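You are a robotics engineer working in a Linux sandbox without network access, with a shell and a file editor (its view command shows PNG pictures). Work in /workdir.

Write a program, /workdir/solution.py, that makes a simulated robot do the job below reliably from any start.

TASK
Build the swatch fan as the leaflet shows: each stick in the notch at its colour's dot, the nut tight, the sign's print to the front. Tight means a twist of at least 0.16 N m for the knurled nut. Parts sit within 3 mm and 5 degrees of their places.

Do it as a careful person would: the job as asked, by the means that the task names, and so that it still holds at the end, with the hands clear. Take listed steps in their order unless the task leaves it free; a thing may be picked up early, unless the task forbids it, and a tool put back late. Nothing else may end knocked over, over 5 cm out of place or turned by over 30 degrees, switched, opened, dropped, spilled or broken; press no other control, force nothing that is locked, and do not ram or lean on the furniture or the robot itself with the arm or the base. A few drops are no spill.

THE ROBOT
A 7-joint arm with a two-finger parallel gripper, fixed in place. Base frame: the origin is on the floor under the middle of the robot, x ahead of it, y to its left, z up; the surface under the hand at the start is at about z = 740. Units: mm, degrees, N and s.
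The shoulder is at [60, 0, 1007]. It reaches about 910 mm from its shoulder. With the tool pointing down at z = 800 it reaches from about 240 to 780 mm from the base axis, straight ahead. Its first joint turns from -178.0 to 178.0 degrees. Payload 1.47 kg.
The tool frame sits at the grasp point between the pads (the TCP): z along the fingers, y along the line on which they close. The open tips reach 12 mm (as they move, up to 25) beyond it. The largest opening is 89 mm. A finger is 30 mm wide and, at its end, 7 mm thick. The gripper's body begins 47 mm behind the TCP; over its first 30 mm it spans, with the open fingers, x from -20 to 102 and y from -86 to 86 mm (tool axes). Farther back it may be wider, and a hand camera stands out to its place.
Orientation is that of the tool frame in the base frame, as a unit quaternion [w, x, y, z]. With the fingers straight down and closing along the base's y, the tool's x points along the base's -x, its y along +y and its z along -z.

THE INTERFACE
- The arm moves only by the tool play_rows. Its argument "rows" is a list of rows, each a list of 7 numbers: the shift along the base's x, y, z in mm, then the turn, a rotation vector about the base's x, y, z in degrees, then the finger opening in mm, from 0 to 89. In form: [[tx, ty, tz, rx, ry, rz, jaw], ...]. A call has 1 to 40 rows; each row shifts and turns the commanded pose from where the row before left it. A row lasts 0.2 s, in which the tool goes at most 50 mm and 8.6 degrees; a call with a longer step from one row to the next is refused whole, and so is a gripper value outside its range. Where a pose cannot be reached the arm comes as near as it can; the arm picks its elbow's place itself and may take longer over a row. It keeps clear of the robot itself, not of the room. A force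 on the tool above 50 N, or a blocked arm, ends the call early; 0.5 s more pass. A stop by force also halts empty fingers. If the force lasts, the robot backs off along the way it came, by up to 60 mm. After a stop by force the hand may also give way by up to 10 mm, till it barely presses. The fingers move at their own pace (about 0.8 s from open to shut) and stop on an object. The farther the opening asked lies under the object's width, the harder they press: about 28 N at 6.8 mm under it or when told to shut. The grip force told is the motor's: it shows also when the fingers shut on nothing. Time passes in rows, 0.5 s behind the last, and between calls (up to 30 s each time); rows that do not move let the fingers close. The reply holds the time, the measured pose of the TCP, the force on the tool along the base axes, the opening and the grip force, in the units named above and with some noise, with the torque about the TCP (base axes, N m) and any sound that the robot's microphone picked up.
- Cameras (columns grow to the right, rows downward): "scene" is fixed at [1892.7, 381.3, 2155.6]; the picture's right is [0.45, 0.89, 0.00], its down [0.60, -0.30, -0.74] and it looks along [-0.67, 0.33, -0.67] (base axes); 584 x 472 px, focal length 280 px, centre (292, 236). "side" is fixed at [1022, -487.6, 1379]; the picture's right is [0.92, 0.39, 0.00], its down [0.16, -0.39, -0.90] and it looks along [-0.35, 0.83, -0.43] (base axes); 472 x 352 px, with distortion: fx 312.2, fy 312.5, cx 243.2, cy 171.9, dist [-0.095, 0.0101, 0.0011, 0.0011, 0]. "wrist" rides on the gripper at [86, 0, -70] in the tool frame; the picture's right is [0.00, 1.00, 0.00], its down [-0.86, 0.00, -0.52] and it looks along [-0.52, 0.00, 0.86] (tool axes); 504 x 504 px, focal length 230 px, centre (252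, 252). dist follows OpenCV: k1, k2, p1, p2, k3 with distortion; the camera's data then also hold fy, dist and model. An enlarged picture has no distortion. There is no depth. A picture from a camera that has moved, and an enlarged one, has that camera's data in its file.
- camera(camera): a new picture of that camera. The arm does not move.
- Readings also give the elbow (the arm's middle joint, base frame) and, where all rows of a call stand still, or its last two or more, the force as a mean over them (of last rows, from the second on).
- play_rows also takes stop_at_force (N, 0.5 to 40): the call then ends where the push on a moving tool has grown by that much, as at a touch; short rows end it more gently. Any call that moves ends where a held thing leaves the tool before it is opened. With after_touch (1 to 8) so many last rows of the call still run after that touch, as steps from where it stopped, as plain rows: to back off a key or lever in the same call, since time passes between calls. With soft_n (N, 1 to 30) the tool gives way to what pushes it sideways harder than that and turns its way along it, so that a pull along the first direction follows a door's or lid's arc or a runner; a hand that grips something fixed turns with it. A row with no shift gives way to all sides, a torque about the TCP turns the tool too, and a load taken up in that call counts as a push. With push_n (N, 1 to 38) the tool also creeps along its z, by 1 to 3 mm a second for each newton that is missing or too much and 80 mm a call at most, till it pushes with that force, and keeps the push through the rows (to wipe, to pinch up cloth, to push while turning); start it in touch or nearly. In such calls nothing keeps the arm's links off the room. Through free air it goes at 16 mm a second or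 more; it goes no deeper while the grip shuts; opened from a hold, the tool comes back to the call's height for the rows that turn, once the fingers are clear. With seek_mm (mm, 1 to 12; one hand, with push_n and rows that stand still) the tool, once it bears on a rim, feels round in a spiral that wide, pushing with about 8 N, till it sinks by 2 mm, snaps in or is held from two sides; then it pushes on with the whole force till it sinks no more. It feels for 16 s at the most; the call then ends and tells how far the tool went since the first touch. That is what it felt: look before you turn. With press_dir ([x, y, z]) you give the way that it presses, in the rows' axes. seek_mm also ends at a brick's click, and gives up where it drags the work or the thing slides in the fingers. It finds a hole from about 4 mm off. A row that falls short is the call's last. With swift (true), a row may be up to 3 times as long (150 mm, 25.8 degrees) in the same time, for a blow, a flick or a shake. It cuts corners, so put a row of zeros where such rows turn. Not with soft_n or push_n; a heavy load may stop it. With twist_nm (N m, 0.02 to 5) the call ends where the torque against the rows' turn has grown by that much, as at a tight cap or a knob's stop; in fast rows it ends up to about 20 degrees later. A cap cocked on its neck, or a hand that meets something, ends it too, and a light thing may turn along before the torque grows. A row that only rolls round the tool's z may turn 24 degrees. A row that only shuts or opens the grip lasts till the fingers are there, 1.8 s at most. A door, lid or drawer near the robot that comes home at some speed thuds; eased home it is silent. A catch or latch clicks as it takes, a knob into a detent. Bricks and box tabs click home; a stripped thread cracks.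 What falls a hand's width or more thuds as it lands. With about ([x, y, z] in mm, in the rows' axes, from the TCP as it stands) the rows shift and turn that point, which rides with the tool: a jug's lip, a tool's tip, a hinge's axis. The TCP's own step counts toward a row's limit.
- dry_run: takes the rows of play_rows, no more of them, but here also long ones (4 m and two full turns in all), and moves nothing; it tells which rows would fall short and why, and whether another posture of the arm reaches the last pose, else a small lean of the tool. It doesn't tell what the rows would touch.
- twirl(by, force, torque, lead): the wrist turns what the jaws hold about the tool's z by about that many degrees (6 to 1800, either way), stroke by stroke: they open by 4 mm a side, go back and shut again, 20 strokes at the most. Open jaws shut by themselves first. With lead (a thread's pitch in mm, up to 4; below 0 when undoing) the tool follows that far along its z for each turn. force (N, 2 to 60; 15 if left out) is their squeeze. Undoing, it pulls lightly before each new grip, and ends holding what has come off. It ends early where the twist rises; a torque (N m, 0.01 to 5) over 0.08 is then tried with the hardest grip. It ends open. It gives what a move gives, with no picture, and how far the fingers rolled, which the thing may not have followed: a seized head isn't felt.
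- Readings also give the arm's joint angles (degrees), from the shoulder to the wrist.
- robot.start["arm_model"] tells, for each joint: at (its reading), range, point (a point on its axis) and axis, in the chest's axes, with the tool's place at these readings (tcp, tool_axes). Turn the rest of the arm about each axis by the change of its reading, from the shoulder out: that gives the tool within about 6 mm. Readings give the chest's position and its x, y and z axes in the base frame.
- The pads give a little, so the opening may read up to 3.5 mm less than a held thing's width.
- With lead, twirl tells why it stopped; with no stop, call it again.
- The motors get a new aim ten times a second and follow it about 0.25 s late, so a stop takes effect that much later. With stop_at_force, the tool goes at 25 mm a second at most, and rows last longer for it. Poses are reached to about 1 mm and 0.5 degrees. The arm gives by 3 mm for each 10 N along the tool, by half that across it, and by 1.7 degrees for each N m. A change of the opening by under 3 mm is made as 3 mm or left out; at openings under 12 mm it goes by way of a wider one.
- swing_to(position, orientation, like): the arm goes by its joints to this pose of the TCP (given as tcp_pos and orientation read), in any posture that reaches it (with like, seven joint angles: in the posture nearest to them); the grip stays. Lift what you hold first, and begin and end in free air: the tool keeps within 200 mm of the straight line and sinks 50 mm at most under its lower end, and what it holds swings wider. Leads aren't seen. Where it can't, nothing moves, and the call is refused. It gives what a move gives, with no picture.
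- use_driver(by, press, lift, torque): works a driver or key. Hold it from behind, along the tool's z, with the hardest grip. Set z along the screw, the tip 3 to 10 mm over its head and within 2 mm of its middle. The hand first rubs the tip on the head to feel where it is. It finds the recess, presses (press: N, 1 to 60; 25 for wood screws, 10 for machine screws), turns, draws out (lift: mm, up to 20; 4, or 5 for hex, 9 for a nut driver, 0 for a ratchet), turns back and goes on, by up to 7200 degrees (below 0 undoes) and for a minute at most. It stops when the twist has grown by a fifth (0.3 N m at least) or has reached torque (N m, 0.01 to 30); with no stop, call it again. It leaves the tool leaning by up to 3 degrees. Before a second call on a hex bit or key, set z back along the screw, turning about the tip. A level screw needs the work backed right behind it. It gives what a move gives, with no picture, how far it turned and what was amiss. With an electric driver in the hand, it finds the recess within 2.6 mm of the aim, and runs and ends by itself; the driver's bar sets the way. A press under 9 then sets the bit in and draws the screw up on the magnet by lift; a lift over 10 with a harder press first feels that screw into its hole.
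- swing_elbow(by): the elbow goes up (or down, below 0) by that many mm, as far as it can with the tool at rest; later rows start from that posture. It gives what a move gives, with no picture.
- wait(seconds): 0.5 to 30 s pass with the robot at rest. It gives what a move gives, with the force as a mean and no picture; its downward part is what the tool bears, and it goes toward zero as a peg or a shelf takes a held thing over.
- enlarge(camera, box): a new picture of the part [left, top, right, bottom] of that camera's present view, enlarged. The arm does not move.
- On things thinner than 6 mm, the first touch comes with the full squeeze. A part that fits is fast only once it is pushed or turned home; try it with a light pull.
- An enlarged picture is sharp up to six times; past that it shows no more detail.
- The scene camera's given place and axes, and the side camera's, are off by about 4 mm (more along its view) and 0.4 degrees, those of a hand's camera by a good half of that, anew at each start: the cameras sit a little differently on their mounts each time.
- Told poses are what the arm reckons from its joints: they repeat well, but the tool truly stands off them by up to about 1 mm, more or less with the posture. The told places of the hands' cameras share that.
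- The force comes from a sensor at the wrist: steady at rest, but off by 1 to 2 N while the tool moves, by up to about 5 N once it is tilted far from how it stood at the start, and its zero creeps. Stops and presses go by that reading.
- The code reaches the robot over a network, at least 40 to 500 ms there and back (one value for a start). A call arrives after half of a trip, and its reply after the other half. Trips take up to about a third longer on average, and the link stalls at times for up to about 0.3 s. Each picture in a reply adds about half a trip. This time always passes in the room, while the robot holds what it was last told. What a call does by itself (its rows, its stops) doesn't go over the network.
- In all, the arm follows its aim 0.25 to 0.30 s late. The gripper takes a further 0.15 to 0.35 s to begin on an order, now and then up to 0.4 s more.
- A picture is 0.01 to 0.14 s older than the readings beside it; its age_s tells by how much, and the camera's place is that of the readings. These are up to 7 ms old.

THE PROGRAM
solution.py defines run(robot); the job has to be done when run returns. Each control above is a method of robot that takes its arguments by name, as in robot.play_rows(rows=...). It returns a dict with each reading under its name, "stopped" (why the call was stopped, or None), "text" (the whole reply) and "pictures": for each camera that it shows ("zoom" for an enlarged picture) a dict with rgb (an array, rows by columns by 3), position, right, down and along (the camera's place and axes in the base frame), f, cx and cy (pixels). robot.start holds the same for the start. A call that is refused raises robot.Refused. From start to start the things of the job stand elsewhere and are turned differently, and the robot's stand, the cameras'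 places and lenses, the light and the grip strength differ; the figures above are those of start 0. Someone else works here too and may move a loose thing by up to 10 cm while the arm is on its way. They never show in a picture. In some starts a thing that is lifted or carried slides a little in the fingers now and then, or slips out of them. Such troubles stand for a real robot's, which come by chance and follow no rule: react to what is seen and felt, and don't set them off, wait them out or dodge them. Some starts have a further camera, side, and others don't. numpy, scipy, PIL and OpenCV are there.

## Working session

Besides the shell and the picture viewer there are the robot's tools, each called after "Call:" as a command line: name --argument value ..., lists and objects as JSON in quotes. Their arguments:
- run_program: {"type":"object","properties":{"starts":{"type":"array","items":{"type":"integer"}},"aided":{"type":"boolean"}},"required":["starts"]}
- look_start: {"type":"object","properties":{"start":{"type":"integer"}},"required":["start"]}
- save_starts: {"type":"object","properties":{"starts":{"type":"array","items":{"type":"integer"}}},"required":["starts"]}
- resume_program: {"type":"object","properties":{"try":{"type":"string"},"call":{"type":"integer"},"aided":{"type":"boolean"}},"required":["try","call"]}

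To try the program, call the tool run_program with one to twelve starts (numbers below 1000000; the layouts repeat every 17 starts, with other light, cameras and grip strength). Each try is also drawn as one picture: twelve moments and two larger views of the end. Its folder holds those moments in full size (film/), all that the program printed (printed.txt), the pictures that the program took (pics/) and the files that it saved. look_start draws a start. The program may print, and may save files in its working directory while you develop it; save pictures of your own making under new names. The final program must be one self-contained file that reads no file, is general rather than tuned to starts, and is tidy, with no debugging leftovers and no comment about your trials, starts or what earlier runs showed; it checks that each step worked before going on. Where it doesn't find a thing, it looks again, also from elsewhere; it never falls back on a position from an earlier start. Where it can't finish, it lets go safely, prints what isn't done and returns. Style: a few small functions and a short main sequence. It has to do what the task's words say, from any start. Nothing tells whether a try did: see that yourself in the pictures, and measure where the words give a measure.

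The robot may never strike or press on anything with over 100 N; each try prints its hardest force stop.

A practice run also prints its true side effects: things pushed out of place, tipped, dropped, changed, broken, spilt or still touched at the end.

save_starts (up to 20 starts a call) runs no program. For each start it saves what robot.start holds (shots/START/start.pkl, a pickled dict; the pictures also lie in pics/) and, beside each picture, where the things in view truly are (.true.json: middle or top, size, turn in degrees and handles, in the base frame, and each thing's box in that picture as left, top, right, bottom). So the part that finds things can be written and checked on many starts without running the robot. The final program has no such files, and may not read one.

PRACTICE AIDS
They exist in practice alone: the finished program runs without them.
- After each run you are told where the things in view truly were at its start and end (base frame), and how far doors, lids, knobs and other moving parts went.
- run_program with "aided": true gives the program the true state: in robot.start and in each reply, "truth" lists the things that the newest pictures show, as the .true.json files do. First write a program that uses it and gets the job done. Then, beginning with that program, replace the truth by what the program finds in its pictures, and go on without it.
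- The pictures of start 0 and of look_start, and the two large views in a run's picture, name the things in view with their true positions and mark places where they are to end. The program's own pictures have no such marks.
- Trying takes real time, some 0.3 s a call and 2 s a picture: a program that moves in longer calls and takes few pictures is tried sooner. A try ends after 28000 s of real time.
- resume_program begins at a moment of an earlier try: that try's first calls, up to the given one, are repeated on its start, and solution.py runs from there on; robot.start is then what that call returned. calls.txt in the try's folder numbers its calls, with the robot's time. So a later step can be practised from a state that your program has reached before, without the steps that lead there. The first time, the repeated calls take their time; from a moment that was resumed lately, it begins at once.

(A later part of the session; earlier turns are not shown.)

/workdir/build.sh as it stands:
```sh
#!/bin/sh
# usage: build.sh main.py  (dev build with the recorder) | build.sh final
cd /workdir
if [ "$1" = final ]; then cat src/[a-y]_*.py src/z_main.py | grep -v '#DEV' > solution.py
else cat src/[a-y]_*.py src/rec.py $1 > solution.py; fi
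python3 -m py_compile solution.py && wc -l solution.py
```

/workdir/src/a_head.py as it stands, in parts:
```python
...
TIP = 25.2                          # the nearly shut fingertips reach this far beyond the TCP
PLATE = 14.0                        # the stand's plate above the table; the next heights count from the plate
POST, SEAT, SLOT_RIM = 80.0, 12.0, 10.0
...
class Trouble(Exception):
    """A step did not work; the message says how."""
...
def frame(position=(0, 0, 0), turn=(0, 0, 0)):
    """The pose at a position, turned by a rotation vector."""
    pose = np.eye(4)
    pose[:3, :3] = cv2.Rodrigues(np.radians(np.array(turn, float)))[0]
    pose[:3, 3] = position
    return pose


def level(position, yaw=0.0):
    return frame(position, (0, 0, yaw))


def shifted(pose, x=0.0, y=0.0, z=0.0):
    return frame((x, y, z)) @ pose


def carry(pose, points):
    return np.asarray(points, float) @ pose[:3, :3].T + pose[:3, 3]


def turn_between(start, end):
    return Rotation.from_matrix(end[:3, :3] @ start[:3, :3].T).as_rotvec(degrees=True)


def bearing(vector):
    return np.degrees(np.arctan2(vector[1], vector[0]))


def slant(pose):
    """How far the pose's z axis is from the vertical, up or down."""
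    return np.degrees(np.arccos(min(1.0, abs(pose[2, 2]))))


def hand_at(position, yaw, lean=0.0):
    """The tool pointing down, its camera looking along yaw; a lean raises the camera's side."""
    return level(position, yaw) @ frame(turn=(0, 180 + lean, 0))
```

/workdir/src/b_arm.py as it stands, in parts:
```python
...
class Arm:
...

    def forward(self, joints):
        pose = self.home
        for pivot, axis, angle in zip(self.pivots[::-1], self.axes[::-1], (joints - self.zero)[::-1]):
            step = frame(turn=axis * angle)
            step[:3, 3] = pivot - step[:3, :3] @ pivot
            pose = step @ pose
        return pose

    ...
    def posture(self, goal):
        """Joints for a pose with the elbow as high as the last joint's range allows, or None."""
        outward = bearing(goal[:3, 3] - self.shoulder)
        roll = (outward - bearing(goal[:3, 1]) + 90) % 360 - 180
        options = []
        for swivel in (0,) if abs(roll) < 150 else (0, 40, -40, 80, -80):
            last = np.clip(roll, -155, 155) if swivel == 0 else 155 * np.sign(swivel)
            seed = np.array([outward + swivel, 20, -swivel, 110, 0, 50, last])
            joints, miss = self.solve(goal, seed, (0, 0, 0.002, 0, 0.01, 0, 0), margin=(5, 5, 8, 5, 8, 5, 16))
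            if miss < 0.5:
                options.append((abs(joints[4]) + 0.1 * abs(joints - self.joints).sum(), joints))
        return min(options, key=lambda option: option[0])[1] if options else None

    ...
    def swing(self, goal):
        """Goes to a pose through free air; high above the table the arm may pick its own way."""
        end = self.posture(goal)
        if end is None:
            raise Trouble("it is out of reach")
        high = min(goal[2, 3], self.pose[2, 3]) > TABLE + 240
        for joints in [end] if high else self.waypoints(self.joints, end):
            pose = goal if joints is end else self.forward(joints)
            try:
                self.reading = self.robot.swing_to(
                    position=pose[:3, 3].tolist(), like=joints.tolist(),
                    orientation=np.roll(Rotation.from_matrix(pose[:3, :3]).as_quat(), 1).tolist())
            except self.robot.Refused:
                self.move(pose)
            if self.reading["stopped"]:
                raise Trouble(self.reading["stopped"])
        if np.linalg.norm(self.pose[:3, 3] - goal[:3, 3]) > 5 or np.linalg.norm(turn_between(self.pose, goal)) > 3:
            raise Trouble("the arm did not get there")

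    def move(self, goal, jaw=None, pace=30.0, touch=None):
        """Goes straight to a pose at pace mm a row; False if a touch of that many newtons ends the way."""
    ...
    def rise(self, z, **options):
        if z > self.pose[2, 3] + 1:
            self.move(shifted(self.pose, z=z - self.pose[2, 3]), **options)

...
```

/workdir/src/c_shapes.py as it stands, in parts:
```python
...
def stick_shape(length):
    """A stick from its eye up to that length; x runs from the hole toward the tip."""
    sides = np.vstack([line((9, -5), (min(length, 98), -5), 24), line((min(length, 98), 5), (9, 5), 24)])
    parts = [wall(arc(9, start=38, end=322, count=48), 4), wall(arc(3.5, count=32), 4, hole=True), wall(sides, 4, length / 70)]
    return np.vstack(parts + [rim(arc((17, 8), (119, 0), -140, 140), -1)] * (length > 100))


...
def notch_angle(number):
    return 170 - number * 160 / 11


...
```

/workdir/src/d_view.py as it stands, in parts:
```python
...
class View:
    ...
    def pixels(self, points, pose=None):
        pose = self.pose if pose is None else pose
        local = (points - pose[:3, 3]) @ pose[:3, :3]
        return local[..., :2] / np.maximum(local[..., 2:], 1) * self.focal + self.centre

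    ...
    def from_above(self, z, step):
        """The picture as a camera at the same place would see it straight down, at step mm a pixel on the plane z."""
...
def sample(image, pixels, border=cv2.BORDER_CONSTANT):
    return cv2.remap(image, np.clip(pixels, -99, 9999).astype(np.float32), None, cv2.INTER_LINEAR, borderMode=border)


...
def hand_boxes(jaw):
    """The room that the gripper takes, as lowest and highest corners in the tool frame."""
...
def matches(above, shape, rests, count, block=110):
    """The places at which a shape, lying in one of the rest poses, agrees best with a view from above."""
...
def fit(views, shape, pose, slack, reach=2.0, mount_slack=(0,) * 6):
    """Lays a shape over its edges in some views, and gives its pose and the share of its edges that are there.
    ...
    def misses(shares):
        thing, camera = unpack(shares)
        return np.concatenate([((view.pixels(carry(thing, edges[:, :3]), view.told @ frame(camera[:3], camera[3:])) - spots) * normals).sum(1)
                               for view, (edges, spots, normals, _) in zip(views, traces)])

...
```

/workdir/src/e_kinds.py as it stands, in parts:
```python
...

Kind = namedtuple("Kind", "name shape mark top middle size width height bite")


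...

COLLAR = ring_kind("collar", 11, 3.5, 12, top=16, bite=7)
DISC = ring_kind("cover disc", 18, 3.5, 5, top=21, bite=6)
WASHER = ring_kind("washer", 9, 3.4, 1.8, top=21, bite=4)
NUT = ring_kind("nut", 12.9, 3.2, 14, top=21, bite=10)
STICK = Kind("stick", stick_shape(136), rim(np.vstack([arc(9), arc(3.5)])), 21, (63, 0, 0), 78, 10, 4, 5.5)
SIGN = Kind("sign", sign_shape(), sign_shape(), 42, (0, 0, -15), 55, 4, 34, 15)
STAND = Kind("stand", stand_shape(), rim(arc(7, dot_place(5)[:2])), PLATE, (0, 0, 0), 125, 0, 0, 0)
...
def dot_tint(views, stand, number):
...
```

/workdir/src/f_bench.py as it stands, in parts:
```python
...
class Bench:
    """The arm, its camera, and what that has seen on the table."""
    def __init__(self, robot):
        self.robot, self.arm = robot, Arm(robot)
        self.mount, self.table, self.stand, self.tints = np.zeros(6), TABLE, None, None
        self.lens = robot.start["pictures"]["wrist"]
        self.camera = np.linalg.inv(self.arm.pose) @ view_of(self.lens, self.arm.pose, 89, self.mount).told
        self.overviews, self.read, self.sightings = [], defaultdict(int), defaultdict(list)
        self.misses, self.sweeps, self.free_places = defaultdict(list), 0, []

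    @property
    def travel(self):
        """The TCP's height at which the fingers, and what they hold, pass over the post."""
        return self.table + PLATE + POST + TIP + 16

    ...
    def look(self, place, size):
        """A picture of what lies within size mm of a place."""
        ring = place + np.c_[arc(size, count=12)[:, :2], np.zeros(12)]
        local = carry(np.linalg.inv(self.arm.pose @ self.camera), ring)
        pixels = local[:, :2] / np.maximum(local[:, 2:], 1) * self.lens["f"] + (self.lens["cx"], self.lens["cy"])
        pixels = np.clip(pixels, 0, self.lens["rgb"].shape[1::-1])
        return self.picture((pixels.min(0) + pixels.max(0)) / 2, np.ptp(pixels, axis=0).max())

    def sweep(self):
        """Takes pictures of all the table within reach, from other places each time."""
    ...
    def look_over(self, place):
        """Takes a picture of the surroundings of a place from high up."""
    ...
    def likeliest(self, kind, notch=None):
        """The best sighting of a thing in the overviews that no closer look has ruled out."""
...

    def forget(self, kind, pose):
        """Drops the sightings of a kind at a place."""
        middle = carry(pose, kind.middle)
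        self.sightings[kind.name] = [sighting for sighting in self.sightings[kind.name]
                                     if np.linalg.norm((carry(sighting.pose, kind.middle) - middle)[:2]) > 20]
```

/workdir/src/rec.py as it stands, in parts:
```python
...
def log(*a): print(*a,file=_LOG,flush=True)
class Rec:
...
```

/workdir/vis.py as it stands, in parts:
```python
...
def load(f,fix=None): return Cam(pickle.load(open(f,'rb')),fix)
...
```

View /workdir/v/a.png

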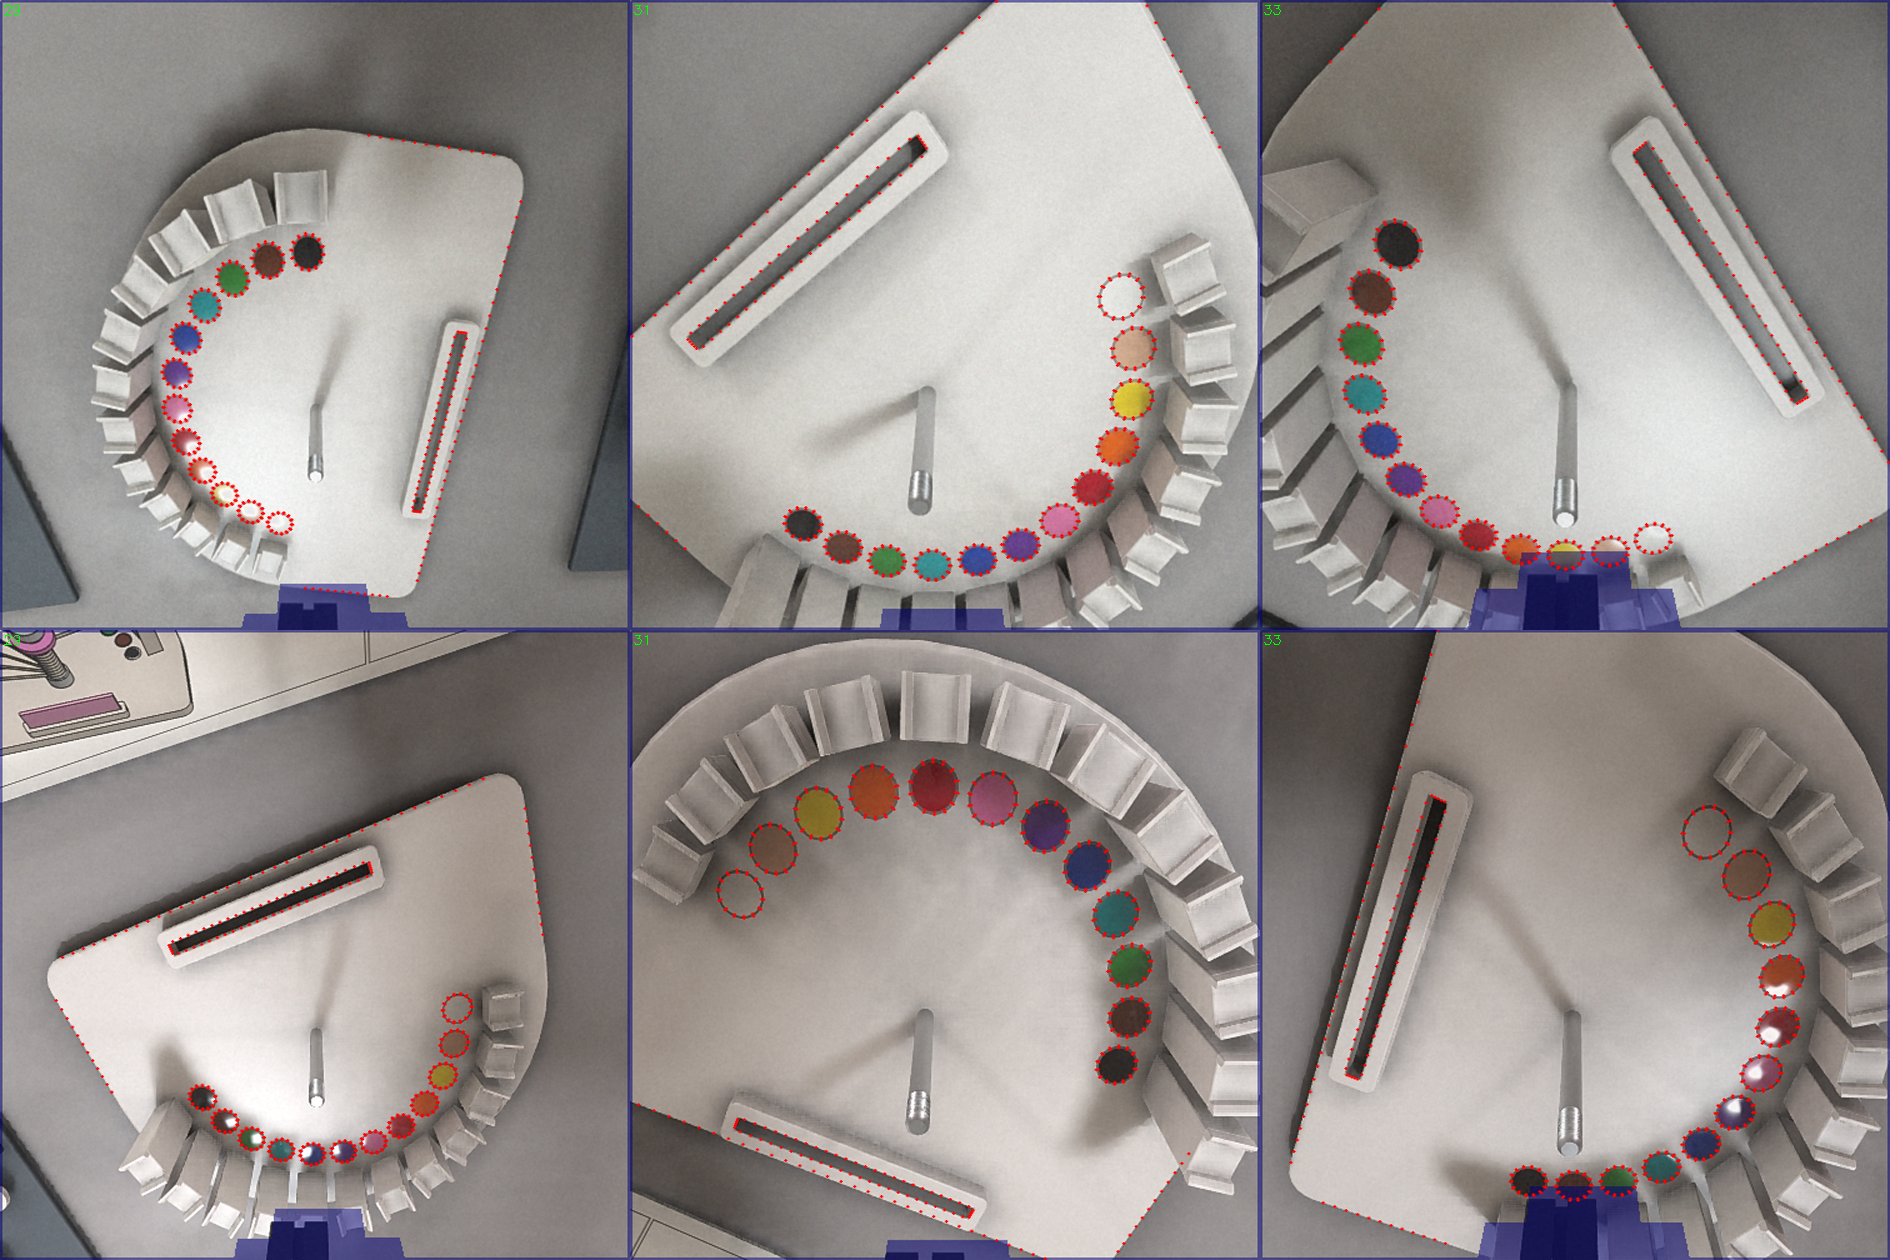

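```bash
cd /workdir && cat > src/g_stand.py <<'E'
# ------------------------------------------------------------------ the stand

def over_post(bench, yaw, height=0.0):
    return hand_at((*bench.stand[:2, 3], bench.travel + height), yaw)


def upright(pose):
    return level(pose[:3, 3], bearing(pose[:3, 0]))


def find_stand(bench):
    """Finds the stand in the overviews, and makes sure of it from close above."""
    for _ in range(6):
        sighting = bench.likeliest(STAND)
        if sighting is None:
            bench.sweep()
            continue
        bench.stand = sighting.pose
        bench.arm.swing(over_post(bench, bench.arm.outward(bench.stand) + 180, 70))
        found = bench.spot(bench.look(bench.stand[:3, 3], 150), STAND)
        log('stand', sighting.share, np.array([f.share for f in found[:3]]))  #DEV
        if found and found[0].share > 0.55:
            bench.stand = upright(found[0].pose)
            return
        bench.forget(STAND, sighting.pose)
        bench.look_over(sighting.pose[:3, 3])
    raise Trouble("the stand is not to be found")


def feel_post(bench):
    """The height of the post's top, from a light touch with one fingertip."""
    arm = bench.arm
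    press = hand_at(carry(bench.stand, (0, 0, POST + TIP)), bearing(arm.pose[:3, 1]) - 90) @ frame((0, 4.5, 0))
    arm.move(shifted(press, z=9), pace=5, touch=3)
    for _ in range(3):
        if not arm.move(shifted(press, z=-9), pace=0.6, touch=2.5) and arm.reading["force"][2] > 0.3:
            break
    height = arm.pose[2, 3] - TIP + 0.4
    arm.rise(bench.travel)
    if abs(height - bench.stand[2, 3] - POST) > 7.5:
        raise Trouble("the fingers do not feel the post")
    return height


def measure_stand(bench):
    """Looks at the stand from four sides and feels for its post, which also sets the camera's mount right."""
    views, poses = [], []
    for roll, height in ((-135, 50), (-45, 15), (45, 50), (135, 15)):
        bench.arm.swing(over_post(bench, bench.arm.outward(bench.stand) + 180 + roll, height))
        views.append(bench.look(bench.stand[:3, 3], 105))
        found = bench.spot(views[-1], STAND)
        if not found:
            raise Trouble("the stand does not stay where it was seen")
        poses.append(found[0].pose)
    middle = np.mean([pose[:3, 3] for pose in poses], axis=0)
    bench.mount[:3] += np.mean([(middle - pose[:3, 3]) @ view.told[:3, :3] for view, pose in zip(views, poses)], axis=0)
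    mount_slack = (3, 3, 3, 0.3, 0.3, 0.3)
    bench.stand, share = fit(views, STAND.shape, level(middle, bearing(poses[-1][:3, 0])), (3, 3, 2, 0, 0, 1), 2.0, mount_slack)
    log('calib', share, bench.stand[:3, 3], bearing(bench.stand[:3, 0]), bench.mount)  #DEV
    if share < 0.5:
        raise Trouble("the views of the stand do not agree")
    error = feel_post(bench) - POST - bench.stand[2, 3]
    bench.mount[:3] += error * views[0].told[2, :3]
    bench.stand, share = fit(views, STAND.shape, shifted(bench.stand, z=error), (1, 1, 0, 0, 0, 1), 1.0, mount_slack)
    bench.table = bench.stand[2, 3] - PLATE
    bench.tints = np.array([dot_tint(views, bench.stand, number) for number in range(12)])
    log('calib', share, bench.stand[:3, 3], bearing(bench.stand[:3, 0]), bench.mount, [(fit([v], STAND.shape, bench.stand, (2, 2, 1, 0, 0, 1), 1.0)[0] - bench.stand)[:3, 3].round(2).tolist() for v in views])  #DEV


def check_stand(bench):
    """Measures the stand again from where the hand is, so that the arm's own errors drop out."""
    view = bench.look(carry(bench.stand, (0, -10, 0)), 95)
    pose, share = fit([view], STAND.shape, bench.stand, (1.5, 1.5, 0, 0, 0, 1), 1.5)
    log('  stand', share, pose[:3, 3] - bench.stand[:3, 3], bearing(pose[:3, 0]) - bearing(bench.stand[:3, 0]))  #DEV
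    bench.stand = pose


def obstacles(bench):
    """Points on the stand and on the sticks that it holds."""
    points = [(0, 0, z) for z in range(10, int(POST) + 1, 10)] + [(x, y, 0) for x in (-110, -55, 0, 55, 110) for y in (-72, 0)]
    for number in range(12):
        reach = (81, 95, 110, 123, 136) if number < bench.mounted else (81, 95)
        points += list(carry(level((0, 0, SEAT + 4 * number + 8), notch_angle(number)), list(product(reach, (-8, 8), (0,)))))
    return carry(bench.stand, points)


def blocked(bench, hand, jaw):
    """How many points of the stand the gripper would come near."""
    local, boxes = carry(np.linalg.inv(hand), obstacles(bench))[:, None], hand_boxes(jaw)
    return int(((local > boxes[:, 0] - 3) & (local < boxes[:, 1] + 3)).all(2).any(1).sum())


E
cat > src/h_take.py <<'E'
# ------------------------------------------------------------------ taking things

Held = namedtuple("Held", "kind grip source plain")     # grip: its pose in the tool frame; plain: fit to be mounted


def opening(kind):
    return kind.width + 12


def hover(bench, hand, extra=0.0):
    """The pose back along the fingers from which the hand may travel."""
    return hand @ frame((0, 0, (bench.travel + extra - hand[2, 3]) / hand[2, 2]))


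def clutter(above, hand, kind):
    """How many edges lie where the open fingertips would come down."""
    sides = np.arange(2, 17, 2) + kind.width / 2
    spots = carry(hand, list(product(range(-14, 15, 2), np.r_[sides, -sides], (TIP,))))
    return np.linalg.norm(sample(above.lines, above.pixels(spots)[None]), axis=2).mean()


def grasp_for(bench, kind, sighting, shunned=()):
    """The best pose of the hand that takes a thing, and whether it can be mounted from there."""
    pose, on_side = sighting.pose, slant(sighting.pose) > 45
    heading, outward = bearing(pose[:3, 2 if on_side else 0]), bench.arm.outward(pose)
    if on_side:
        place = carry(pose, kind.middle) + (0, 0, -4)
    else:
        place = carry(pose, (52 if kind is STICK else 0, 0, -kind.bite))
    any_yaw = kind not in (STICK, SIGN) and not on_side
    above, options = sighting.view.from_above(place[2], 1.0) if any_yaw else None, []
    for turn, lean in product(range(0, 360, 15 if any_yaw else 180), (0, 12, 24, 34)):
        hand = hand_at(place + (0, 0, -8 * np.sin(np.radians(lean)) + 12 * np.sin(np.radians(lean))), heading + turn, lean) @ frame((0, 0, -TIP))
        roll = (heading + turn - outward) % 360 - 180
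        plain = kind is SIGN or not (lean or on_side or (kind is STICK and turn))
        far = np.linalg.norm(place[:2] - bench.arm.shoulder[:2]) > 520
        cost = lean / 8 + (not plain) + abs(roll) / 900 + 0.5 * far * (not lean) * max(0, np.cos(np.radians(roll)))
        cost += 0.3 * blocked(bench, hand, opening(kind)) + (3 * clutter(above, hand, kind) if any_yaw else 0)
        cost += sum(abs(hand[:3, 1] @ other[:3, 1]) ** 4 for other in shunned)
        options.append((cost, hand, plain))
    for _, hand, plain in sorted(options, key=lambda option: option[0]):
        if all(bench.arm.posture(pose) is not None for pose in (hand, hover(bench, hand))):
            return hand, plain
    return None, False


def locate(bench, kind, notch):
    """Goes above a thing and sights it from close by; where it is not, it looks around and then all over."""
    sweeps = 0
    for _ in range(9):
        sighting = bench.likeliest(kind, notch)
        if sighting is None:
            if sweeps == 2:
                break
            bench.sweep()
            sweeps += 1
            continue
        middle, on_side = carry(sighting.pose, kind.middle), slant(sighting.pose) > 45
        hand, _ = grasp_for(bench, kind, sighting, bench.shunned)
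        bench.forget(kind, sighting.pose, notch)
        if hand is not None:
            bench.arm.swing(hover(bench, hand))
            bench.arm.grip(opening(kind))
            view = bench.look(middle, kind.size + 16)
            found = [close for close in bench.spot(view, kind, on_side) if close.notch == notch and close.share > 0.6]
            log('sight', kind.name, notch, sighting.share, middle, [(round(f.share, 2), f.pose[:3, 3], round(bearing(f.pose[:3, 0]), 1)) for f in found[:2]])  #DEV
            if found:
                return found[0]
            bench.look_over(middle)
        bench.misses[kind.name].append(middle)
    raise Trouble("it is not to be found within reach")


def holding(bench, kind):
    return max(kind.width - 4, 0.7) < bench.arm.reading["grip_width"] < kind.width + 1.5


def lift(bench, kind, extra=0.0):
    arm = bench.arm
    arm.move(shifted(arm.pose, z=16), pace=4)
    arm.move(hover(bench, arm.pose, max(kind.height - kind.bite, 0) + extra))
    if not holding(bench, kind):
        raise Trouble("it is not in the fingers")


def take(bench, kind, notch):
    """Finds a thing, grips it and lifts it."""
    arm, sighting = bench.arm, locate(bench, kind, notch)
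    hand, plain = grasp_for(bench, kind, sighting, bench.shunned)
    bench.last_place = carry(sighting.pose, kind.middle)
    if hand is None:
        raise Trouble("it lies out of reach")
    if np.linalg.norm(turn_between(arm.pose, hand)) > 12:
        arm.swing(hover(bench, hand))
    for goal, pace, touch in ((shifted(hand, z=kind.bite + 14), 5, 5), (hand, 1.6, 3), (hand, 1.0, 4)):
        if np.linalg.norm(goal[:3, 3] - arm.pose[:3, 3]) > 1.5 and not arm.move(goal, pace=pace, touch=touch):
            if arm.reading["force"][2] > 1:
                arm.move(shifted(arm.pose, z=1.2))
                break
    if arm.pose[2, 3] - hand[2, 3] > kind.bite - min(kind.height / 2, 3):
        bench.shunned.append(hand)
        raise Trouble("something is in the fingers' way")
    arm.grip(max(kind.width - 8, 0))
    pose = sighting.pose if kind in (STICK, SIGN) or slant(sighting.pose) > 45 else level(sighting.pose[:3, 3], bearing(hand[:3, 1]) - 90)
    grip = np.linalg.inv(arm.pose) @ pose
    grip[1, 3] = 0
    if not holding(bench, kind):
        raise Trouble("the fingers missed it")
    bench.held = Held(kind, grip, arm.pose, plain)
    if kind is STICK:
        bench.free_places.append(upright(pose))
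    lift(bench, kind, 0 if plain else 40)


def let_go(bench, hand):
    """Lowers what the hand holds till it reaches a pose or touches, and opens the fingers."""
    arm, kind = bench.arm, bench.held.kind
    if arm.move(shifted(hand, z=14), pace=5, touch=5):
        arm.move(hand, pace=1.6, touch=3)
    arm.grip(kind.width + 8)
    bench.last_place, bench.held = carry(arm.pose @ bench.held.grip, kind.middle), None
    arm.move(shifted(arm.pose, z=20), pace=5)
    arm.move(hover(bench, arm.pose))


def set_aside(bench):
    """Puts a thing that is awkwardly held where it can be taken plainly; a ring on its side is tipped onto its face."""
    arm, (kind, grip, source, _) = bench.arm, bench.held
    if kind is STICK:
        places = sorted(bench.free_places[:-1], key=lambda place: np.linalg.norm(place[:3, 3] - source[:3, 3]))
        places = [place for place in places if arm.posture(hand_at(carry(place, (60, 0, 20)), bearing(place[:3, 0]))) is not None]
        hands = [place @ np.linalg.inv(grip) for place in places]
    else:
        lean = 55 if slant(source @ grip) > 45 else slant(source)
        hands = []
        for x, turn in product((-76, 76), (0, 45, -45, 90, -90)):
            spot = carry(bench.stand, (x, -36, kind.size if lean == 55 else kind.height / 2))
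            hand = hand_at((0, 0, 0), bearing(spot - arm.shoulder) + 180 + turn, lean)
            hands.append(shifted(hand, *(spot - carry(hand @ grip, kind.middle) - (0, 0, 4))))
        hands.sort(key=lambda hand: blocked(bench, shifted(hand, z=6), opening(kind)))
    for hand in hands:
        high = shifted(hand, z=bench.travel + 40 - hand[2, 3])
        if arm.posture(hand) is not None and arm.posture(high) is not None:
            arm.swing(high)
            let_go(bench, hand)
            bench.look_over(bench.last_place)
            return
    raise Trouble("there is no place to set it down")


def fetch(bench, kind, notch=None):
    """Takes a thing so that it can be mounted."""
    for _ in range(4):
        take(bench, kind, notch)
        if bench.held.plain:
            return
        set_aside(bench)
    raise Trouble("it does not come to lie handily")


def measure_held(bench):
    """Sees how the thing sits in the fingers now."""
    arm, (kind, grip, _, _) = bench.arm, bench.held
    if not holding(bench, kind):
        raise Trouble("it is not in the fingers")
    expected, shape = arm.pose @ grip, stick_shape(34) if kind is STICK else kind.shape
    view = bench.look(carry(expected, (6, 0, 0) if kind is STICK else (0, 0, 0)), kind.width / 2 + 16)
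    starts = [expected] + [pose for _, pose in matches(view.from_above(expected[2, 3], 0.3), shape, [expected], 2)]
    slack = (2, 1, 2, 0, 1, 0.7 if kind is STICK else 0)
    pose, share = max((fit([view], shape, start, slack, 1.0) for start in starts), key=lambda result: result[1])
    change = np.linalg.inv(expected) @ pose  #DEV
    log('  held', share, change[:3, 3], turn_between(np.eye(4), change))  #DEV
    if share < 0.4:
        raise Trouble("it cannot be made out in the fingers")
    bench.held = bench.held._replace(grip=np.linalg.inv(arm.pose) @ pose)


E
cat > src/i_mount.py <<'E'
# ------------------------------------------------------------------ building

def seat_of(bench, kind, bottom, notch):
    """The pose of a part whose underside is that high over the plate; a ring is turned as suits the wrist."""
    if kind is STICK:
        return bench.stand @ level((0, 0, bottom + kind.height), notch_angle(notch))
    outward = bench.arm.outward(bench.stand) - bearing(bench.stand[:3, 0])
    yaw = next(yaw for yaw in (90, 130, 50, 170, 10) if abs((yaw - outward) % 360 - 180) < 130)
    return bench.stand @ level((0, 0, bottom + kind.height), yaw)


def hand_for(bench, bottom, notch):
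    return seat_of(bench, bench.held.kind, bottom, notch) @ np.linalg.inv(bench.held.grip)


def onto_post(bench, notch, depth):
    """Brings the hole of what the hand holds over the post, and that far down it."""
    arm = bench.arm
    arm.swing(hand_for(bench, POST + 16, notch))
    for _ in range(4):
        measure_held(bench)
        check_stand(bench)
        arm.move(hand_for(bench, POST + 8, notch), pace=4)
        arm.move(hand_for(bench, POST + 3, notch), pace=2.5)
        arm.move(hand_for(bench, POST - depth, notch), pace=1, touch=2.5)
        reached = arm.pose[2, 3] - hand_for(bench, POST, notch)[2, 3]
        log('  entry', reached, arm.pose[:3, 3] - hand_for(bench, POST - depth, notch)[:3, 3], arm.reading['force'])  #DEV
        if reached < -0.6 * depth:
            return
        arm.move(shifted(arm.pose, z=16 - reached), pace=5)
    raise Trouble("its hole does not find the post")


def seated(bench, kind, bottom, notch):
    """Whether the camera sees a part in its place."""
    seat = seat_of(bench, kind, bottom, notch)
    view = bench.look(carry(seat, (35 if kind is STICK else 0, 0, 0)), 55 if kind is STICK else 30)
    pose, share = fit([view], kind.shape, seat, (1, 1, 2, 1, 1, 2 if kind is STICK else 0), 1.5)
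    off = np.linalg.inv(seat) @ pose
    log('  seated', share, off[:3, 3], turn_between(np.eye(4), off))  #DEV
    return share > 0.4 and np.linalg.norm(off[:3, 3]) < 2.5 and np.linalg.norm(turn_between(seat, pose)) < 4


def mount(bench, kind, bottom, notch=None):
    """Threads a part onto the post and leaves it with its underside that high over the plate."""
    arm = bench.arm
    fetch(bench, kind, notch)
    onto_post(bench, notch, 6)
    end = hand_for(bench, bottom + max(kind.bite - kind.height, 0) + 0.7, notch)
    if arm.pose[2, 3] > end[2, 3] + 9:
        arm.move(shifted(end, z=8), pace=5, touch=6)
    arm.move(end, pace=1.6, touch=3)
    log('  down', arm.pose[:3, 3] - end[:3, 3], arm.reading['force'])  #DEV
    arm.grip(kind.width + 7)
    bench.held = None
    arm.move(shifted(arm.pose, z=8), pace=4)
    arm.rise(bench.travel)
    if not seated(bench, kind, bottom, notch):
        log('  NOT SEATED')  #DEV


E
python3 - <<'E'
p='/workdir/src/b_arm.py'; s=open(p).read()
s=s.replace('''    def forward(self, joints):''','''    def outward(self, pose):
        return bearing(pose[:3, 3] - self.shoulder)

    def forward(self, joints):''').replace("outward = bearing(goal[:3, 3] - self.shoulder)","outward = self.outward(goal)")
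open(p,'w').write(s)
p='/workdir/src/f_bench.py'; s=open(p).read()
s=s.replace('''defaultdict(list), 0, []
''','''defaultdict(list), 0, []
        self.held, self.last_place, self.shunned, self.mounted = None, None, [], 0
''').replace("def forget(self, kind, pose):","def forget(self, kind, pose, notch=None):").replace('''                                     if np.linalg.norm(''','''                                     if sighting.notch != notch or np.linalg.norm(''')
open(p,'w').write(s)
p='/workdir/src/h_take.py'; s=open(p).read()
s=s.replace("(0, 0, -8 * np.sin(np.radians(lean)) + 12 * np.sin(np.radians(lean)))","(0, 0, 3 * np.sin(np.radians(lean)))")
open(p,'w').write(s)
p='/workdir/src/e_kinds.py'; s=open(p).read()
s=s.replace('''Kind = namedtuple("Kind", "name shape mark top middle size width height bite")
''','''class Kind(namedtuple("Kind", "name shape mark top middle size width height bite")):
    def __eq__(self, other):
        return self is other
''').replace("top=16, bite=7","top=16, bite=6")
open(p,'w').write(s)
E
cat > mains/first.py <<'E'
def run(robot):
    np.set_printoptions(precision=2,suppress=True,linewidth=170,legacy='1.25')
    robot=Rec(robot); bench=Bench(robot)
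    find_stand(bench); measure_stand(bench)
    log('== collar'); mount(bench,COLLAR,0)
    for k in range(12):
        log('== stick',k); mount(bench,STICK,SEAT+4*k,k); bench.mounted+=1
    log('== disc'); mount(bench,DISC,60)
    bench.sightings['washer']=[]; bench.likeliest(WASHER)
    for p in bench.free_places: bench.forget(WASHER,p)
    log('== washer'); mount(bench,WASHER,65)
    log('== nut'); fetch(bench,NUT)
E
./build.sh mains/first.py
cat > t8.py <<'E'
from dv import *
import json
class B: pass
for s in range(17):
    th={}
    for f in glob.glob(f'shots/{s}/pics/*.true.json'):
        for t in json.load(open(f))['things']: th[t['name']]=t
    t=th['swatch fan stand']; b=B(); b.stand=level((*t['centre'][:2],754),t['yaw'])@frame((0,-15,0)); out=[]
    for k,nm in enumerate('white beige yellow orange red pink purple blue teal green brown black'.split()):
        t=th.get(nm+' swatch stick')
        if not t: out.append(nm+'?'); continue
        p=level((*t['centre'][:2],761.3),t['yaw']+90)@frame((-63.5,0,0)); b.mounted=k
        h=hand_at(carry(p,(52,0,TIP-5.5)),t['yaw']+90); n=max(blocked(b,shifted(h,z=z),22) for z in (0,10,20,30,40))
        if n: out.append(f'{nm}:{n}')
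    print(s,out,end='; ')
E
python3 t8.py
```

```text
962 solution.py
0 []; 1 []; 2 []; 3 []; 4 []; 5 []; 6 []; 7 ['purple:1']; 8 []; 9 []; 10 []; 11 ['green:2']; 12 []; 13 []; 14 []; 15 []; 16 []; 
```

Call:
run_program --starts '[7,16]' --aided true

```text
start 7: the program crashed; ended at 192 s after 107 calls; force stops 0; side effects: none; picture: runs/011_start7/film.png
truly, at the start (base frame, mm): swatch fan stand middle [475.0, -28.0, 787.0], turned -13.0 degrees; spacer collar middle [348.0, 207.0, 751.0], turned 23.0 degrees; white swatch stick middle [492.0, -262.0, 760.0], turned -94.0 degrees; beige swatch stick middle [492.0, 286.0, 760.0], turned -86.0 degrees; yellow swatch stick middle [484.0, -396.0, 760.0], turned -94.0 degrees; orange swatch stick middle [498.0, 196.0, 760.0], turned -86.0 degrees; red swatch stick middle [486.0, -352.0, 760.0], turned -94.0 degrees; pink swatch stick middle [487.0, 376.0, 760.0], turned -86.0 degrees; purple swatch stick middle [500.0, 151.0, 760.0], turned -86.0 degrees; blue swatch stick middle [481.0, -441.0, 760.0], turned -94.0 degrees; teal swatch stick middle [489.0, 331.0, 760.0], turned -86.0 degrees; green swatch stick middle [495.0, -217.0, 760.0], turned -94.0 degrees; brown swatch stick middle [495.0, 241.0, 760.0], turned -86.0 degrees; black swatch stick middle [489.0, -307.0, 760.0], turned -94.0 degrees; cover disc middle [384.0, 257.0, 759.0], turned -86.0 degrees; steel washer middle [389.0, 177.0, 761.0], turned -86.0 degrees
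truly, at the end (base frame, mm): swatch fan stand middle [475.0, -28.0, 787.0], turned -13.0 degrees; spacer collar middle [348.0, 207.0, 751.0], turned 23.0 degrees; white swatch stick middle [492.0, -262.0, 760.0], turned -94.0 degrees; beige swatch stick middle [492.0, 286.0, 760.0], turned -86.0 degrees; yellow swatch stick middle [484.0, -396.0, 760.0], turned -94.0 degrees; orange swatch stick middle [498.0, 196.0, 760.0], turned -86.0 degrees; red swatch stick middle [486.0, -352.0, 760.0], turned -94.0 degrees; pink swatch stick middle [487.0, 376.0, 760.0], turned -86.0 degrees; purple swatch stick middle [500.0, 151.0, 760.0], turned -86.0 degrees; blue swatch stick middle [481.0, -441.0, 760.0], turned -94.0 degrees; teal swatch stick middle [489.0, 331.0, 760.0], turned -86.0 degrees; green swatch stick middle [495.0, -217.0, 760.0], turned -94.0 degrees; brown swatch stick middle [495.0, 241.0, 760.0], turned -86.0 degrees; black swatch stick middle [489.0, -307.0, 760.0], turned -94.0 degrees; cover disc middle [384.0, 257.0, 759.0], turned -86.0 degrees; steel washer middle [389.0, 177.0, 761.0], turned -86.0 degrees
Traceback (most recent call last):
  File "solution.py", line 955, in run
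    log('== collar'); mount(bench,COLLAR,0)
                      ~~~~~^^^^^^^^^^^^^^^^
  File "solution.py", line 910, in mount
    fetch(bench, kind, notch)
    ~~~~~^^^^^^^^^^^^^^^^^^^^
  File "solution.py", line 840, in fetch
    take(bench, kind, notch)
    ~~~~^^^^^^^^^^^^^^^^^^^^
  File "solution.py", line 774, in take
    arm, sighting = bench.arm, locate(bench, kind, notch)
                               ~~~~~~^^^^^^^^^^^^^^^^^^^^
  File "solution.py", line 757, in locate
    raise Trouble("it is not to be found within reach")
<run_path>.Trouble: it is not to be found within reach

start 16: the program ran to its end; ended at 866 s after 427 calls; force stops 0; side effects: fan nut is still touched; picture: runs/011_start16/film.png
truly, at the start (base frame, mm): swatch fan stand middle [536.0, 302.0, 787.0], turned 144.0 degrees; spacer collar middle [143.0, 516.0, 754.0], turned -62.0 degrees; white swatch stick middle [722.0, 145.0, 760.0], turned -43.0 degrees; beige swatch stick middle [297.0, 551.0, 760.0], turned -39.0 degrees; yellow swatch stick middle [821.0, 53.0, 760.0], turned -43.0 degrees; orange swatch stick middle [368.0, 495.0, 760.0], turned -39.0 degrees; red swatch stick middle [788.0, 83.0, 760.0], turned -43.0 degrees; pink swatch stick middle [227.0, 607.0, 760.0], turned -39.0 degrees; purple swatch stick middle [403.0, 467.0, 760.0], turned -39.0 degrees; blue swatch stick middle [853.0, 22.0, 760.0], turned -43.0 degrees; teal swatch stick middle [262.0, 579.0, 760.0], turned -39.0 degrees; green swatch stick middle [689.0, 175.0, 760.0], turned -43.0 degrees; brown swatch stick middle [332.0, 523.0, 760.0], turned -39.0 degrees; black swatch stick middle [755.0, 114.0, 760.0], turned -43.0 degrees; cover disc middle [246.0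, 451.0, 759.0], turned -39.0 degrees; steel washer middle [309.0, 401.0, 761.0], turned -39.0 degrees
truly, at the end (base frame, mm): swatch fan stand middle [536.0, 302.0, 787.0], turned 144.0 degrees; white swatch stick middle [589.0, 267.0, 769.0], turned -136.0 degrees; beige swatch stick middle [576.0, 257.0, 773.0], turned -151.0 degrees; yellow swatch stick middle [560.0, 251.0, 777.0], turned -165.0 degrees; orange swatch stick middle [545.0, 250.0, 781.0], turned -180.0 degrees; red swatch stick middle [528.0, 252.0, 786.0], turned 166.0 degrees; pink swatch stick middle [513.0, 258.0, 790.0], turned 151.0 degrees; purple swatch stick middle [501.0, 267.0, 794.0], turned 136.0 degrees; blue swatch stick middle [490.0, 280.0, 798.0], turned 122.0 degrees; teal swatch stick middle [484.0, 295.0, 802.0], turned 107.0 degrees; green swatch stick middle [481.0, 311.0, 806.0], turned 92.0 degrees; brown swatch stick middle [483.0, 326.0, 810.0], turned 78.0 degrees; black swatch stick middle [488.0, 341.0, 814.0], turned 64.0 degrees; cover disc middle [545.0, 313.0, 816.0], turned -28.0 degrees; steel washer middle [545.0, 313.0, 819.0], turned -26.0 degrees; shade sign middle [726.0, -9.0, 765.0], turned -43.0 degrees
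```

```bash
cd /workdir && grep -v '^#' runs/011_start16/log.txt | sed -E 's/([0-9]\.[0-9]{2})[0-9]+/\1/g; s/array//g; s/ +/ /g' | awk '/^==/{printf "\n"} {printf "%s |", $0}' | cut -c1-520; echo; echo; grep -v '^#' runs/011_start7/log.txt | sed -E 's/([0-9]\.[0-9]{2})[0-9]+/\1/g; s/array//g; s/ +/ /g' | cut -c1-200
```

```text
stand 0.86 [0.77 0.56 0.55] |calib 0.73 [544.79 312.97 753.71] 143.47 [ 4.52 -1.67 -0.81 -0.03 -0.15 -0.1 ] |calib 0.72 [544.78 312.97 753.7 ] 143.47 [ 4.6 -1.69 -0.8 -0.03 -0.17 -0.11] [[-0.0, 0.02, -0.18], [0.04, 0.03, 0.11], [0.02, -0.01, 0.3], [0.04, -0.0, -0.02]] |
== collar |sight collar None 0.93 [142.82 515.32 753.27] [(0.89, ([142.8 , 515.71, 759.65]), -1.1)] | held 0.77 [0.53 0.13 0.84] [-0. -0.23 0. ] | stand 0.72 [0.3 0.15 0. ] -0.07 | entry -5.80 [-0.3 0.28 0.19] [0.3, 0.2, 0.3] | down [-0.2 0.08 3.19] [0.2, -0.1, 0.1] | seated 0.80 [-0.67 0.66 -0.02] [-0.11 -0.37 0. ] |
== stick 0 |sight stick 0 0.94 [295.54 549.18 763.29] [] |sight stick 0 0.82 [718.37 142.04 766.76] [(0.84, ([678.02, 97.5 , 761.55]), 46.8)] | held 0.92 [-0.37 0.97 -1.23] [-0. 0.02 -0.04] | stand 0.68 [-0.06 0.1 0. ] 0.05 | entry -6.55 [-0.43 0.33 -0.55] [0.4, 0.3, -0.1] | down [0.17 0.63 1.05] [-0.5, 2.6, 1.1] | seated 0.80 [ 0.27 -0.24 0.22] [ 0.1 0.08 -0.06] |
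== stick 1 |sight stick 1 0.93 [297.01 550.12 762.49] [(0.84, ([257.5 , 500.81, 761.49]), 51.2)] | held 0.91 [-0.48 0.39 -0.72] [0. 0.09 0.38] | stand 0.66 [-0.05 0.17 0. ] 0.00 | entry -6.78 [ 0.25 0.81 -0.79] [0.5, 0.1, 0.4] | down [-0.05 0.31 1.11] [1.1, 0.8, 1.1] | seated 0.82 [ 0.53 -0.25 0.15] [-0.01 0.32 0.1 ] |
== stick 2 |sight stick 2 0.81 [816.21 51.9 765.95] [(0.85, ([777.79, 5.82, 761.93]), 46.9)] |sight stick 2 0.91 [721.34 143.04 762.97] [(0.85, ([677.57, 97.14, 762.22]), 46.4)] | held 0.92 [ 0.92 0.89 -1.81] [ 0. 0.05 -0.23] | stand 0.64 [ 0.33 -0.37 0. ] -0.00 | entry -5.19 [ 0.72 -0.44 0.81] [0.4, 0.5, 0.1] | down [-0.08 0.06 -0.19] [1.6, 2.5, -0.5] | seated 0.80 [ 0.28 -0.39 -0.07] [ 0.1 0.18 -0.01] |
== stick 3 |sight stick 3 0.85 [366.65 494.22 762.45] [(0.82, ([327.69, 444.53, 761.73]), 51.2)] | held 0.88 [ 0.33 0.71 -1.03] [-0. -0.01 -0.06] | stand 0.59 [-0.05 0.07 0. ] 0.02 | entry -6.74 [ 0.13 -0.45 -0.75] [0.5, 0.1, 0.3] | down [0.23 0.05 0.75] [0.5, 0.5, -0.1] | seated 0.80 [ 0.13 -0.01 0.06] [0.03 0.53 0.04] |
== stick 4 |sight stick 4 0.79 [785.57 82.13 763.33] [(0.84, ([744.72, 36.35, 761.76]), 46.9)] |sight stick 4 0.85 [720.51 143.09 763.12] [(0.83, ([677.18, 97. , 762.09]), 46.9)] | held 0.82 [-0.04 1.01 -1.26] [ 0. -0.19 0.08] | stand 0.59 [0.01 0.07 0. ] -0.03 | entry -5.46 [ 0.49 -0.22 0.53] [0.2, -0.1, -0.4] | down [ 0.09 0.08 -0.47] [0.3, 0.2, -0.4] | seated 0.80 [ 0.46 -0.43 0. ] [-0.17 0.29 0.01] |
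== stick 5 |sight stick 5 0.97 [225.46 603.79 768.5 ] [(0.82, ([187.4 , 557.35, 761. ]), 51.2)] | held 0.84 [ 0.04 0.8 -0.27] [-0. -0.03 -0.08] | stand 0.56 [ 0.22 -0.44 0. ] -0.01 | entry -5.95 [ 0.37 -0.29 0.05] [0.5, 0.1, -0.3] | down [-0.23 -0.19 0.35] [0.5, 0.5, -0.1] | seated 0.79 [ 0.51 -0.39 -0.54] [-0.05 0.22 -0.2 ] |
== stick 6 |sight stick 6 0.78 [402.4 464.61 765.25] [(0.85, ([362.45, 416.49, 761.48]), 51.2)] | held 0.86 [ 0.56 0.53 -0.83] [ 0. -0.15 -0.41] | stand 0.54 [-0.23 0.08 0. ] 0.01 | entry -6.17 [ 1.38 0.07 -0.18] [0.4, 0.0, -0.2] | down [ 0.38 -0.03 1.22] [0.1, 0.6, -0.1] | seated 0.70 [-0.06 0.49 -0.66] [-0.05 0.4 0.04] |
== stick 7 |sight stick 7 0.75 [852.27 20.94 761.25] [(0.86, ([810.74, -24.93, 762.21]), 47.0)] |sight stick 7 0.82 [720.73 142.04 763.43] [(0.85, ([677.13, 95.68, 762.14]), 46.9)] | held 0.81 [ 0.5 0.57 -1.31] [-0. 0.15 -0.18] | stand 0.51 [-0.15 0.02 0. ] -0.06 | entry -5.78 [-0.25 -0.64 0.21] [0.2, 0.0, -0.3] | down [-0.15 -0.14 0.21] [1.5, -0.2, -0.5] | seated 0.71 [ 0.3 -0.12 -0.68] [-0.06 0.38 -0.02] |
== stick 8 |sight stick 8 0.95 [262.14 578.05 762.55] [(0.84, ([222.3 , 529.05, 761.42]), 51.2)] | held 0.79 [-0.18 0.74 -0.73] [-0. 0.15 -0.13] | stand 0.48 [ 0.13 -0.38 0. ] -0.00 | entry -6.15 [ 0.34 -0.23 -0.15] [0.3, 0.1, -0.4] | down [-0.36 -0.13 -0.05] [0.5, -0.1, -0.6] | seated 0.64 [ 0.21 0.02 -0.83] [ 0.03 0.95 -0.27] |
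== stick 9 |sight stick 9 0.90 [688.96 174.02 763.39] [(0.86, ([645.23, 128.23, 761.97]), 46.9)] | held 0.77 [-0.12 0.55 -1.64] [0. 0.11 0.17] | stand 0.47 [-0.03 0.3 0. ] -0.02 | entry -6.49 [ 0.67 0.03 -0.49] [0.2, -0.1, -0.3] | down [-0.13 -0.37 -0.39] [0.7, -0.4, -0.2] | seated 0.73 [ 0.18 0.66 -0.31] [ 0.03 0.43 -0.45] |
== stick 10 |sight stick 10 0.85 [331.94 522.12 762.95] [(0.9, ([292.25, 472.88, 761.62]), 51.2)] | held 0.77 [ 0.09 0.11 -0.36] [0. 0.22 0.01] | stand 0.42 [-0.25 -0.22 0. ] 0.03 | entry -5.60 [-0.12 -0.05 0.39] [0.2, -0.1, -0.3] | down [ 0.28 -0.15 -0.11] [0.9, -0.4, -0.6] | seated 0.71 [-0.88 0.36 -0.33] [-0.02 0.2 -0.16] |
== stick 11 |sight stick 11 0.85 [754.01 112.22 759.06] [(0.93, ([710.8 , 66.64, 762.12]), 46.8)] | held 0.82 [ 1.18 0.06 -1.71] [-0. -0.08 -0.36] | stand 0.38 [-0.18 -0.11 0. ] -0.00 | entry -5.85 [0.03 0.18 0.15] [0.7, 0.0, -0.7] | down [ 0.53 -0.02 0.25] [0.5, -0.3, -0.4] | seated 0.71 [-1.1 0.2 -0.43] [-0.09 0.09 0.29] |
== disc |sight cover disc None 0.94 [245.47 450.61 761.03] [(0.95, ([246.85, 450.93, 762.03]), -0.5)] | held 0.83 [ 0.15 0.22 -0.03] [ 0. -0.2 -0. ] | stand 0.40 [0.44 0.5 0. ] 0.05 | entry -6.40 [ 0. 0.21 -0.4 ] [0.4, -0.5, -0.4] | down [-0.1 -0.29 -0.1 ] [0.5, -0.2, -0.4] | seated 0.70 [-0.1 0.18 -0.56] [-0.89 -0.47 -0. ] |
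== washer |sight washer None 0.94 [308.38 401.3 761.69] [(0.88, ([309.51, 401.24, 762.38]), 0.1)] | held 0.84 [-0.53 0.23 -0.62] [ 0. -0.06 -0. ] | stand 0.45 [0.04 0.03 0. ] -0.04 | entry -5.44 [0.2 0. 0.56] [0.4, 0.0, 0.0] | down [-0. 0.1 -0.64] [0.2, -0.1, 0.0] | seated 0.62 [ 0.05 0.47 -0.45] [-0.53 -0.14 0. ] |
== nut |sight nut None 0.89 [647.89 52.89 753.99] [(0.84, ([647.42, 52.19, 762.28]), -1.2)] |


stand 0.87 [0.72 0.47 0.45]
calib 0.73 [470.62 -41.53 753.05] -12.69 [ 2.04 -2.87 -1.48 -0.13 0.01 0.01]
calib 0.73 [470.62 -41.53 752. ] -12.69 [ 2. -3.52 -0.58 -0.15 0.02 0.02] [[-0.21, 0.03, 0.24], [0.08, -0.18, 0.5], [-0.02, -0.01, -0.16], [-0.11, -0.22, -0.38]]
== collar
sight collar None 0.59 [899.32 -93.81 748.79] []
sight collar None 0.64 [422.89 289.63 747.69] []
sight collar None 0.60 [425.08 244.43 746.89] []
sight collar None 0.59 [438.33 182.99 746.91] []
sight collar None 0.58 [ 415.36 -353.21 746.98] []
sight collar None 0.58 [ 418.53 -307.17 747.19] []
sight collar None 0.56 [895.15 103.65 748.68] []
sight collar None 0.77 [419.68 198.15 750.11] []
sight collar None 0.64 [ 421.31 -264.88 747.88] []
```

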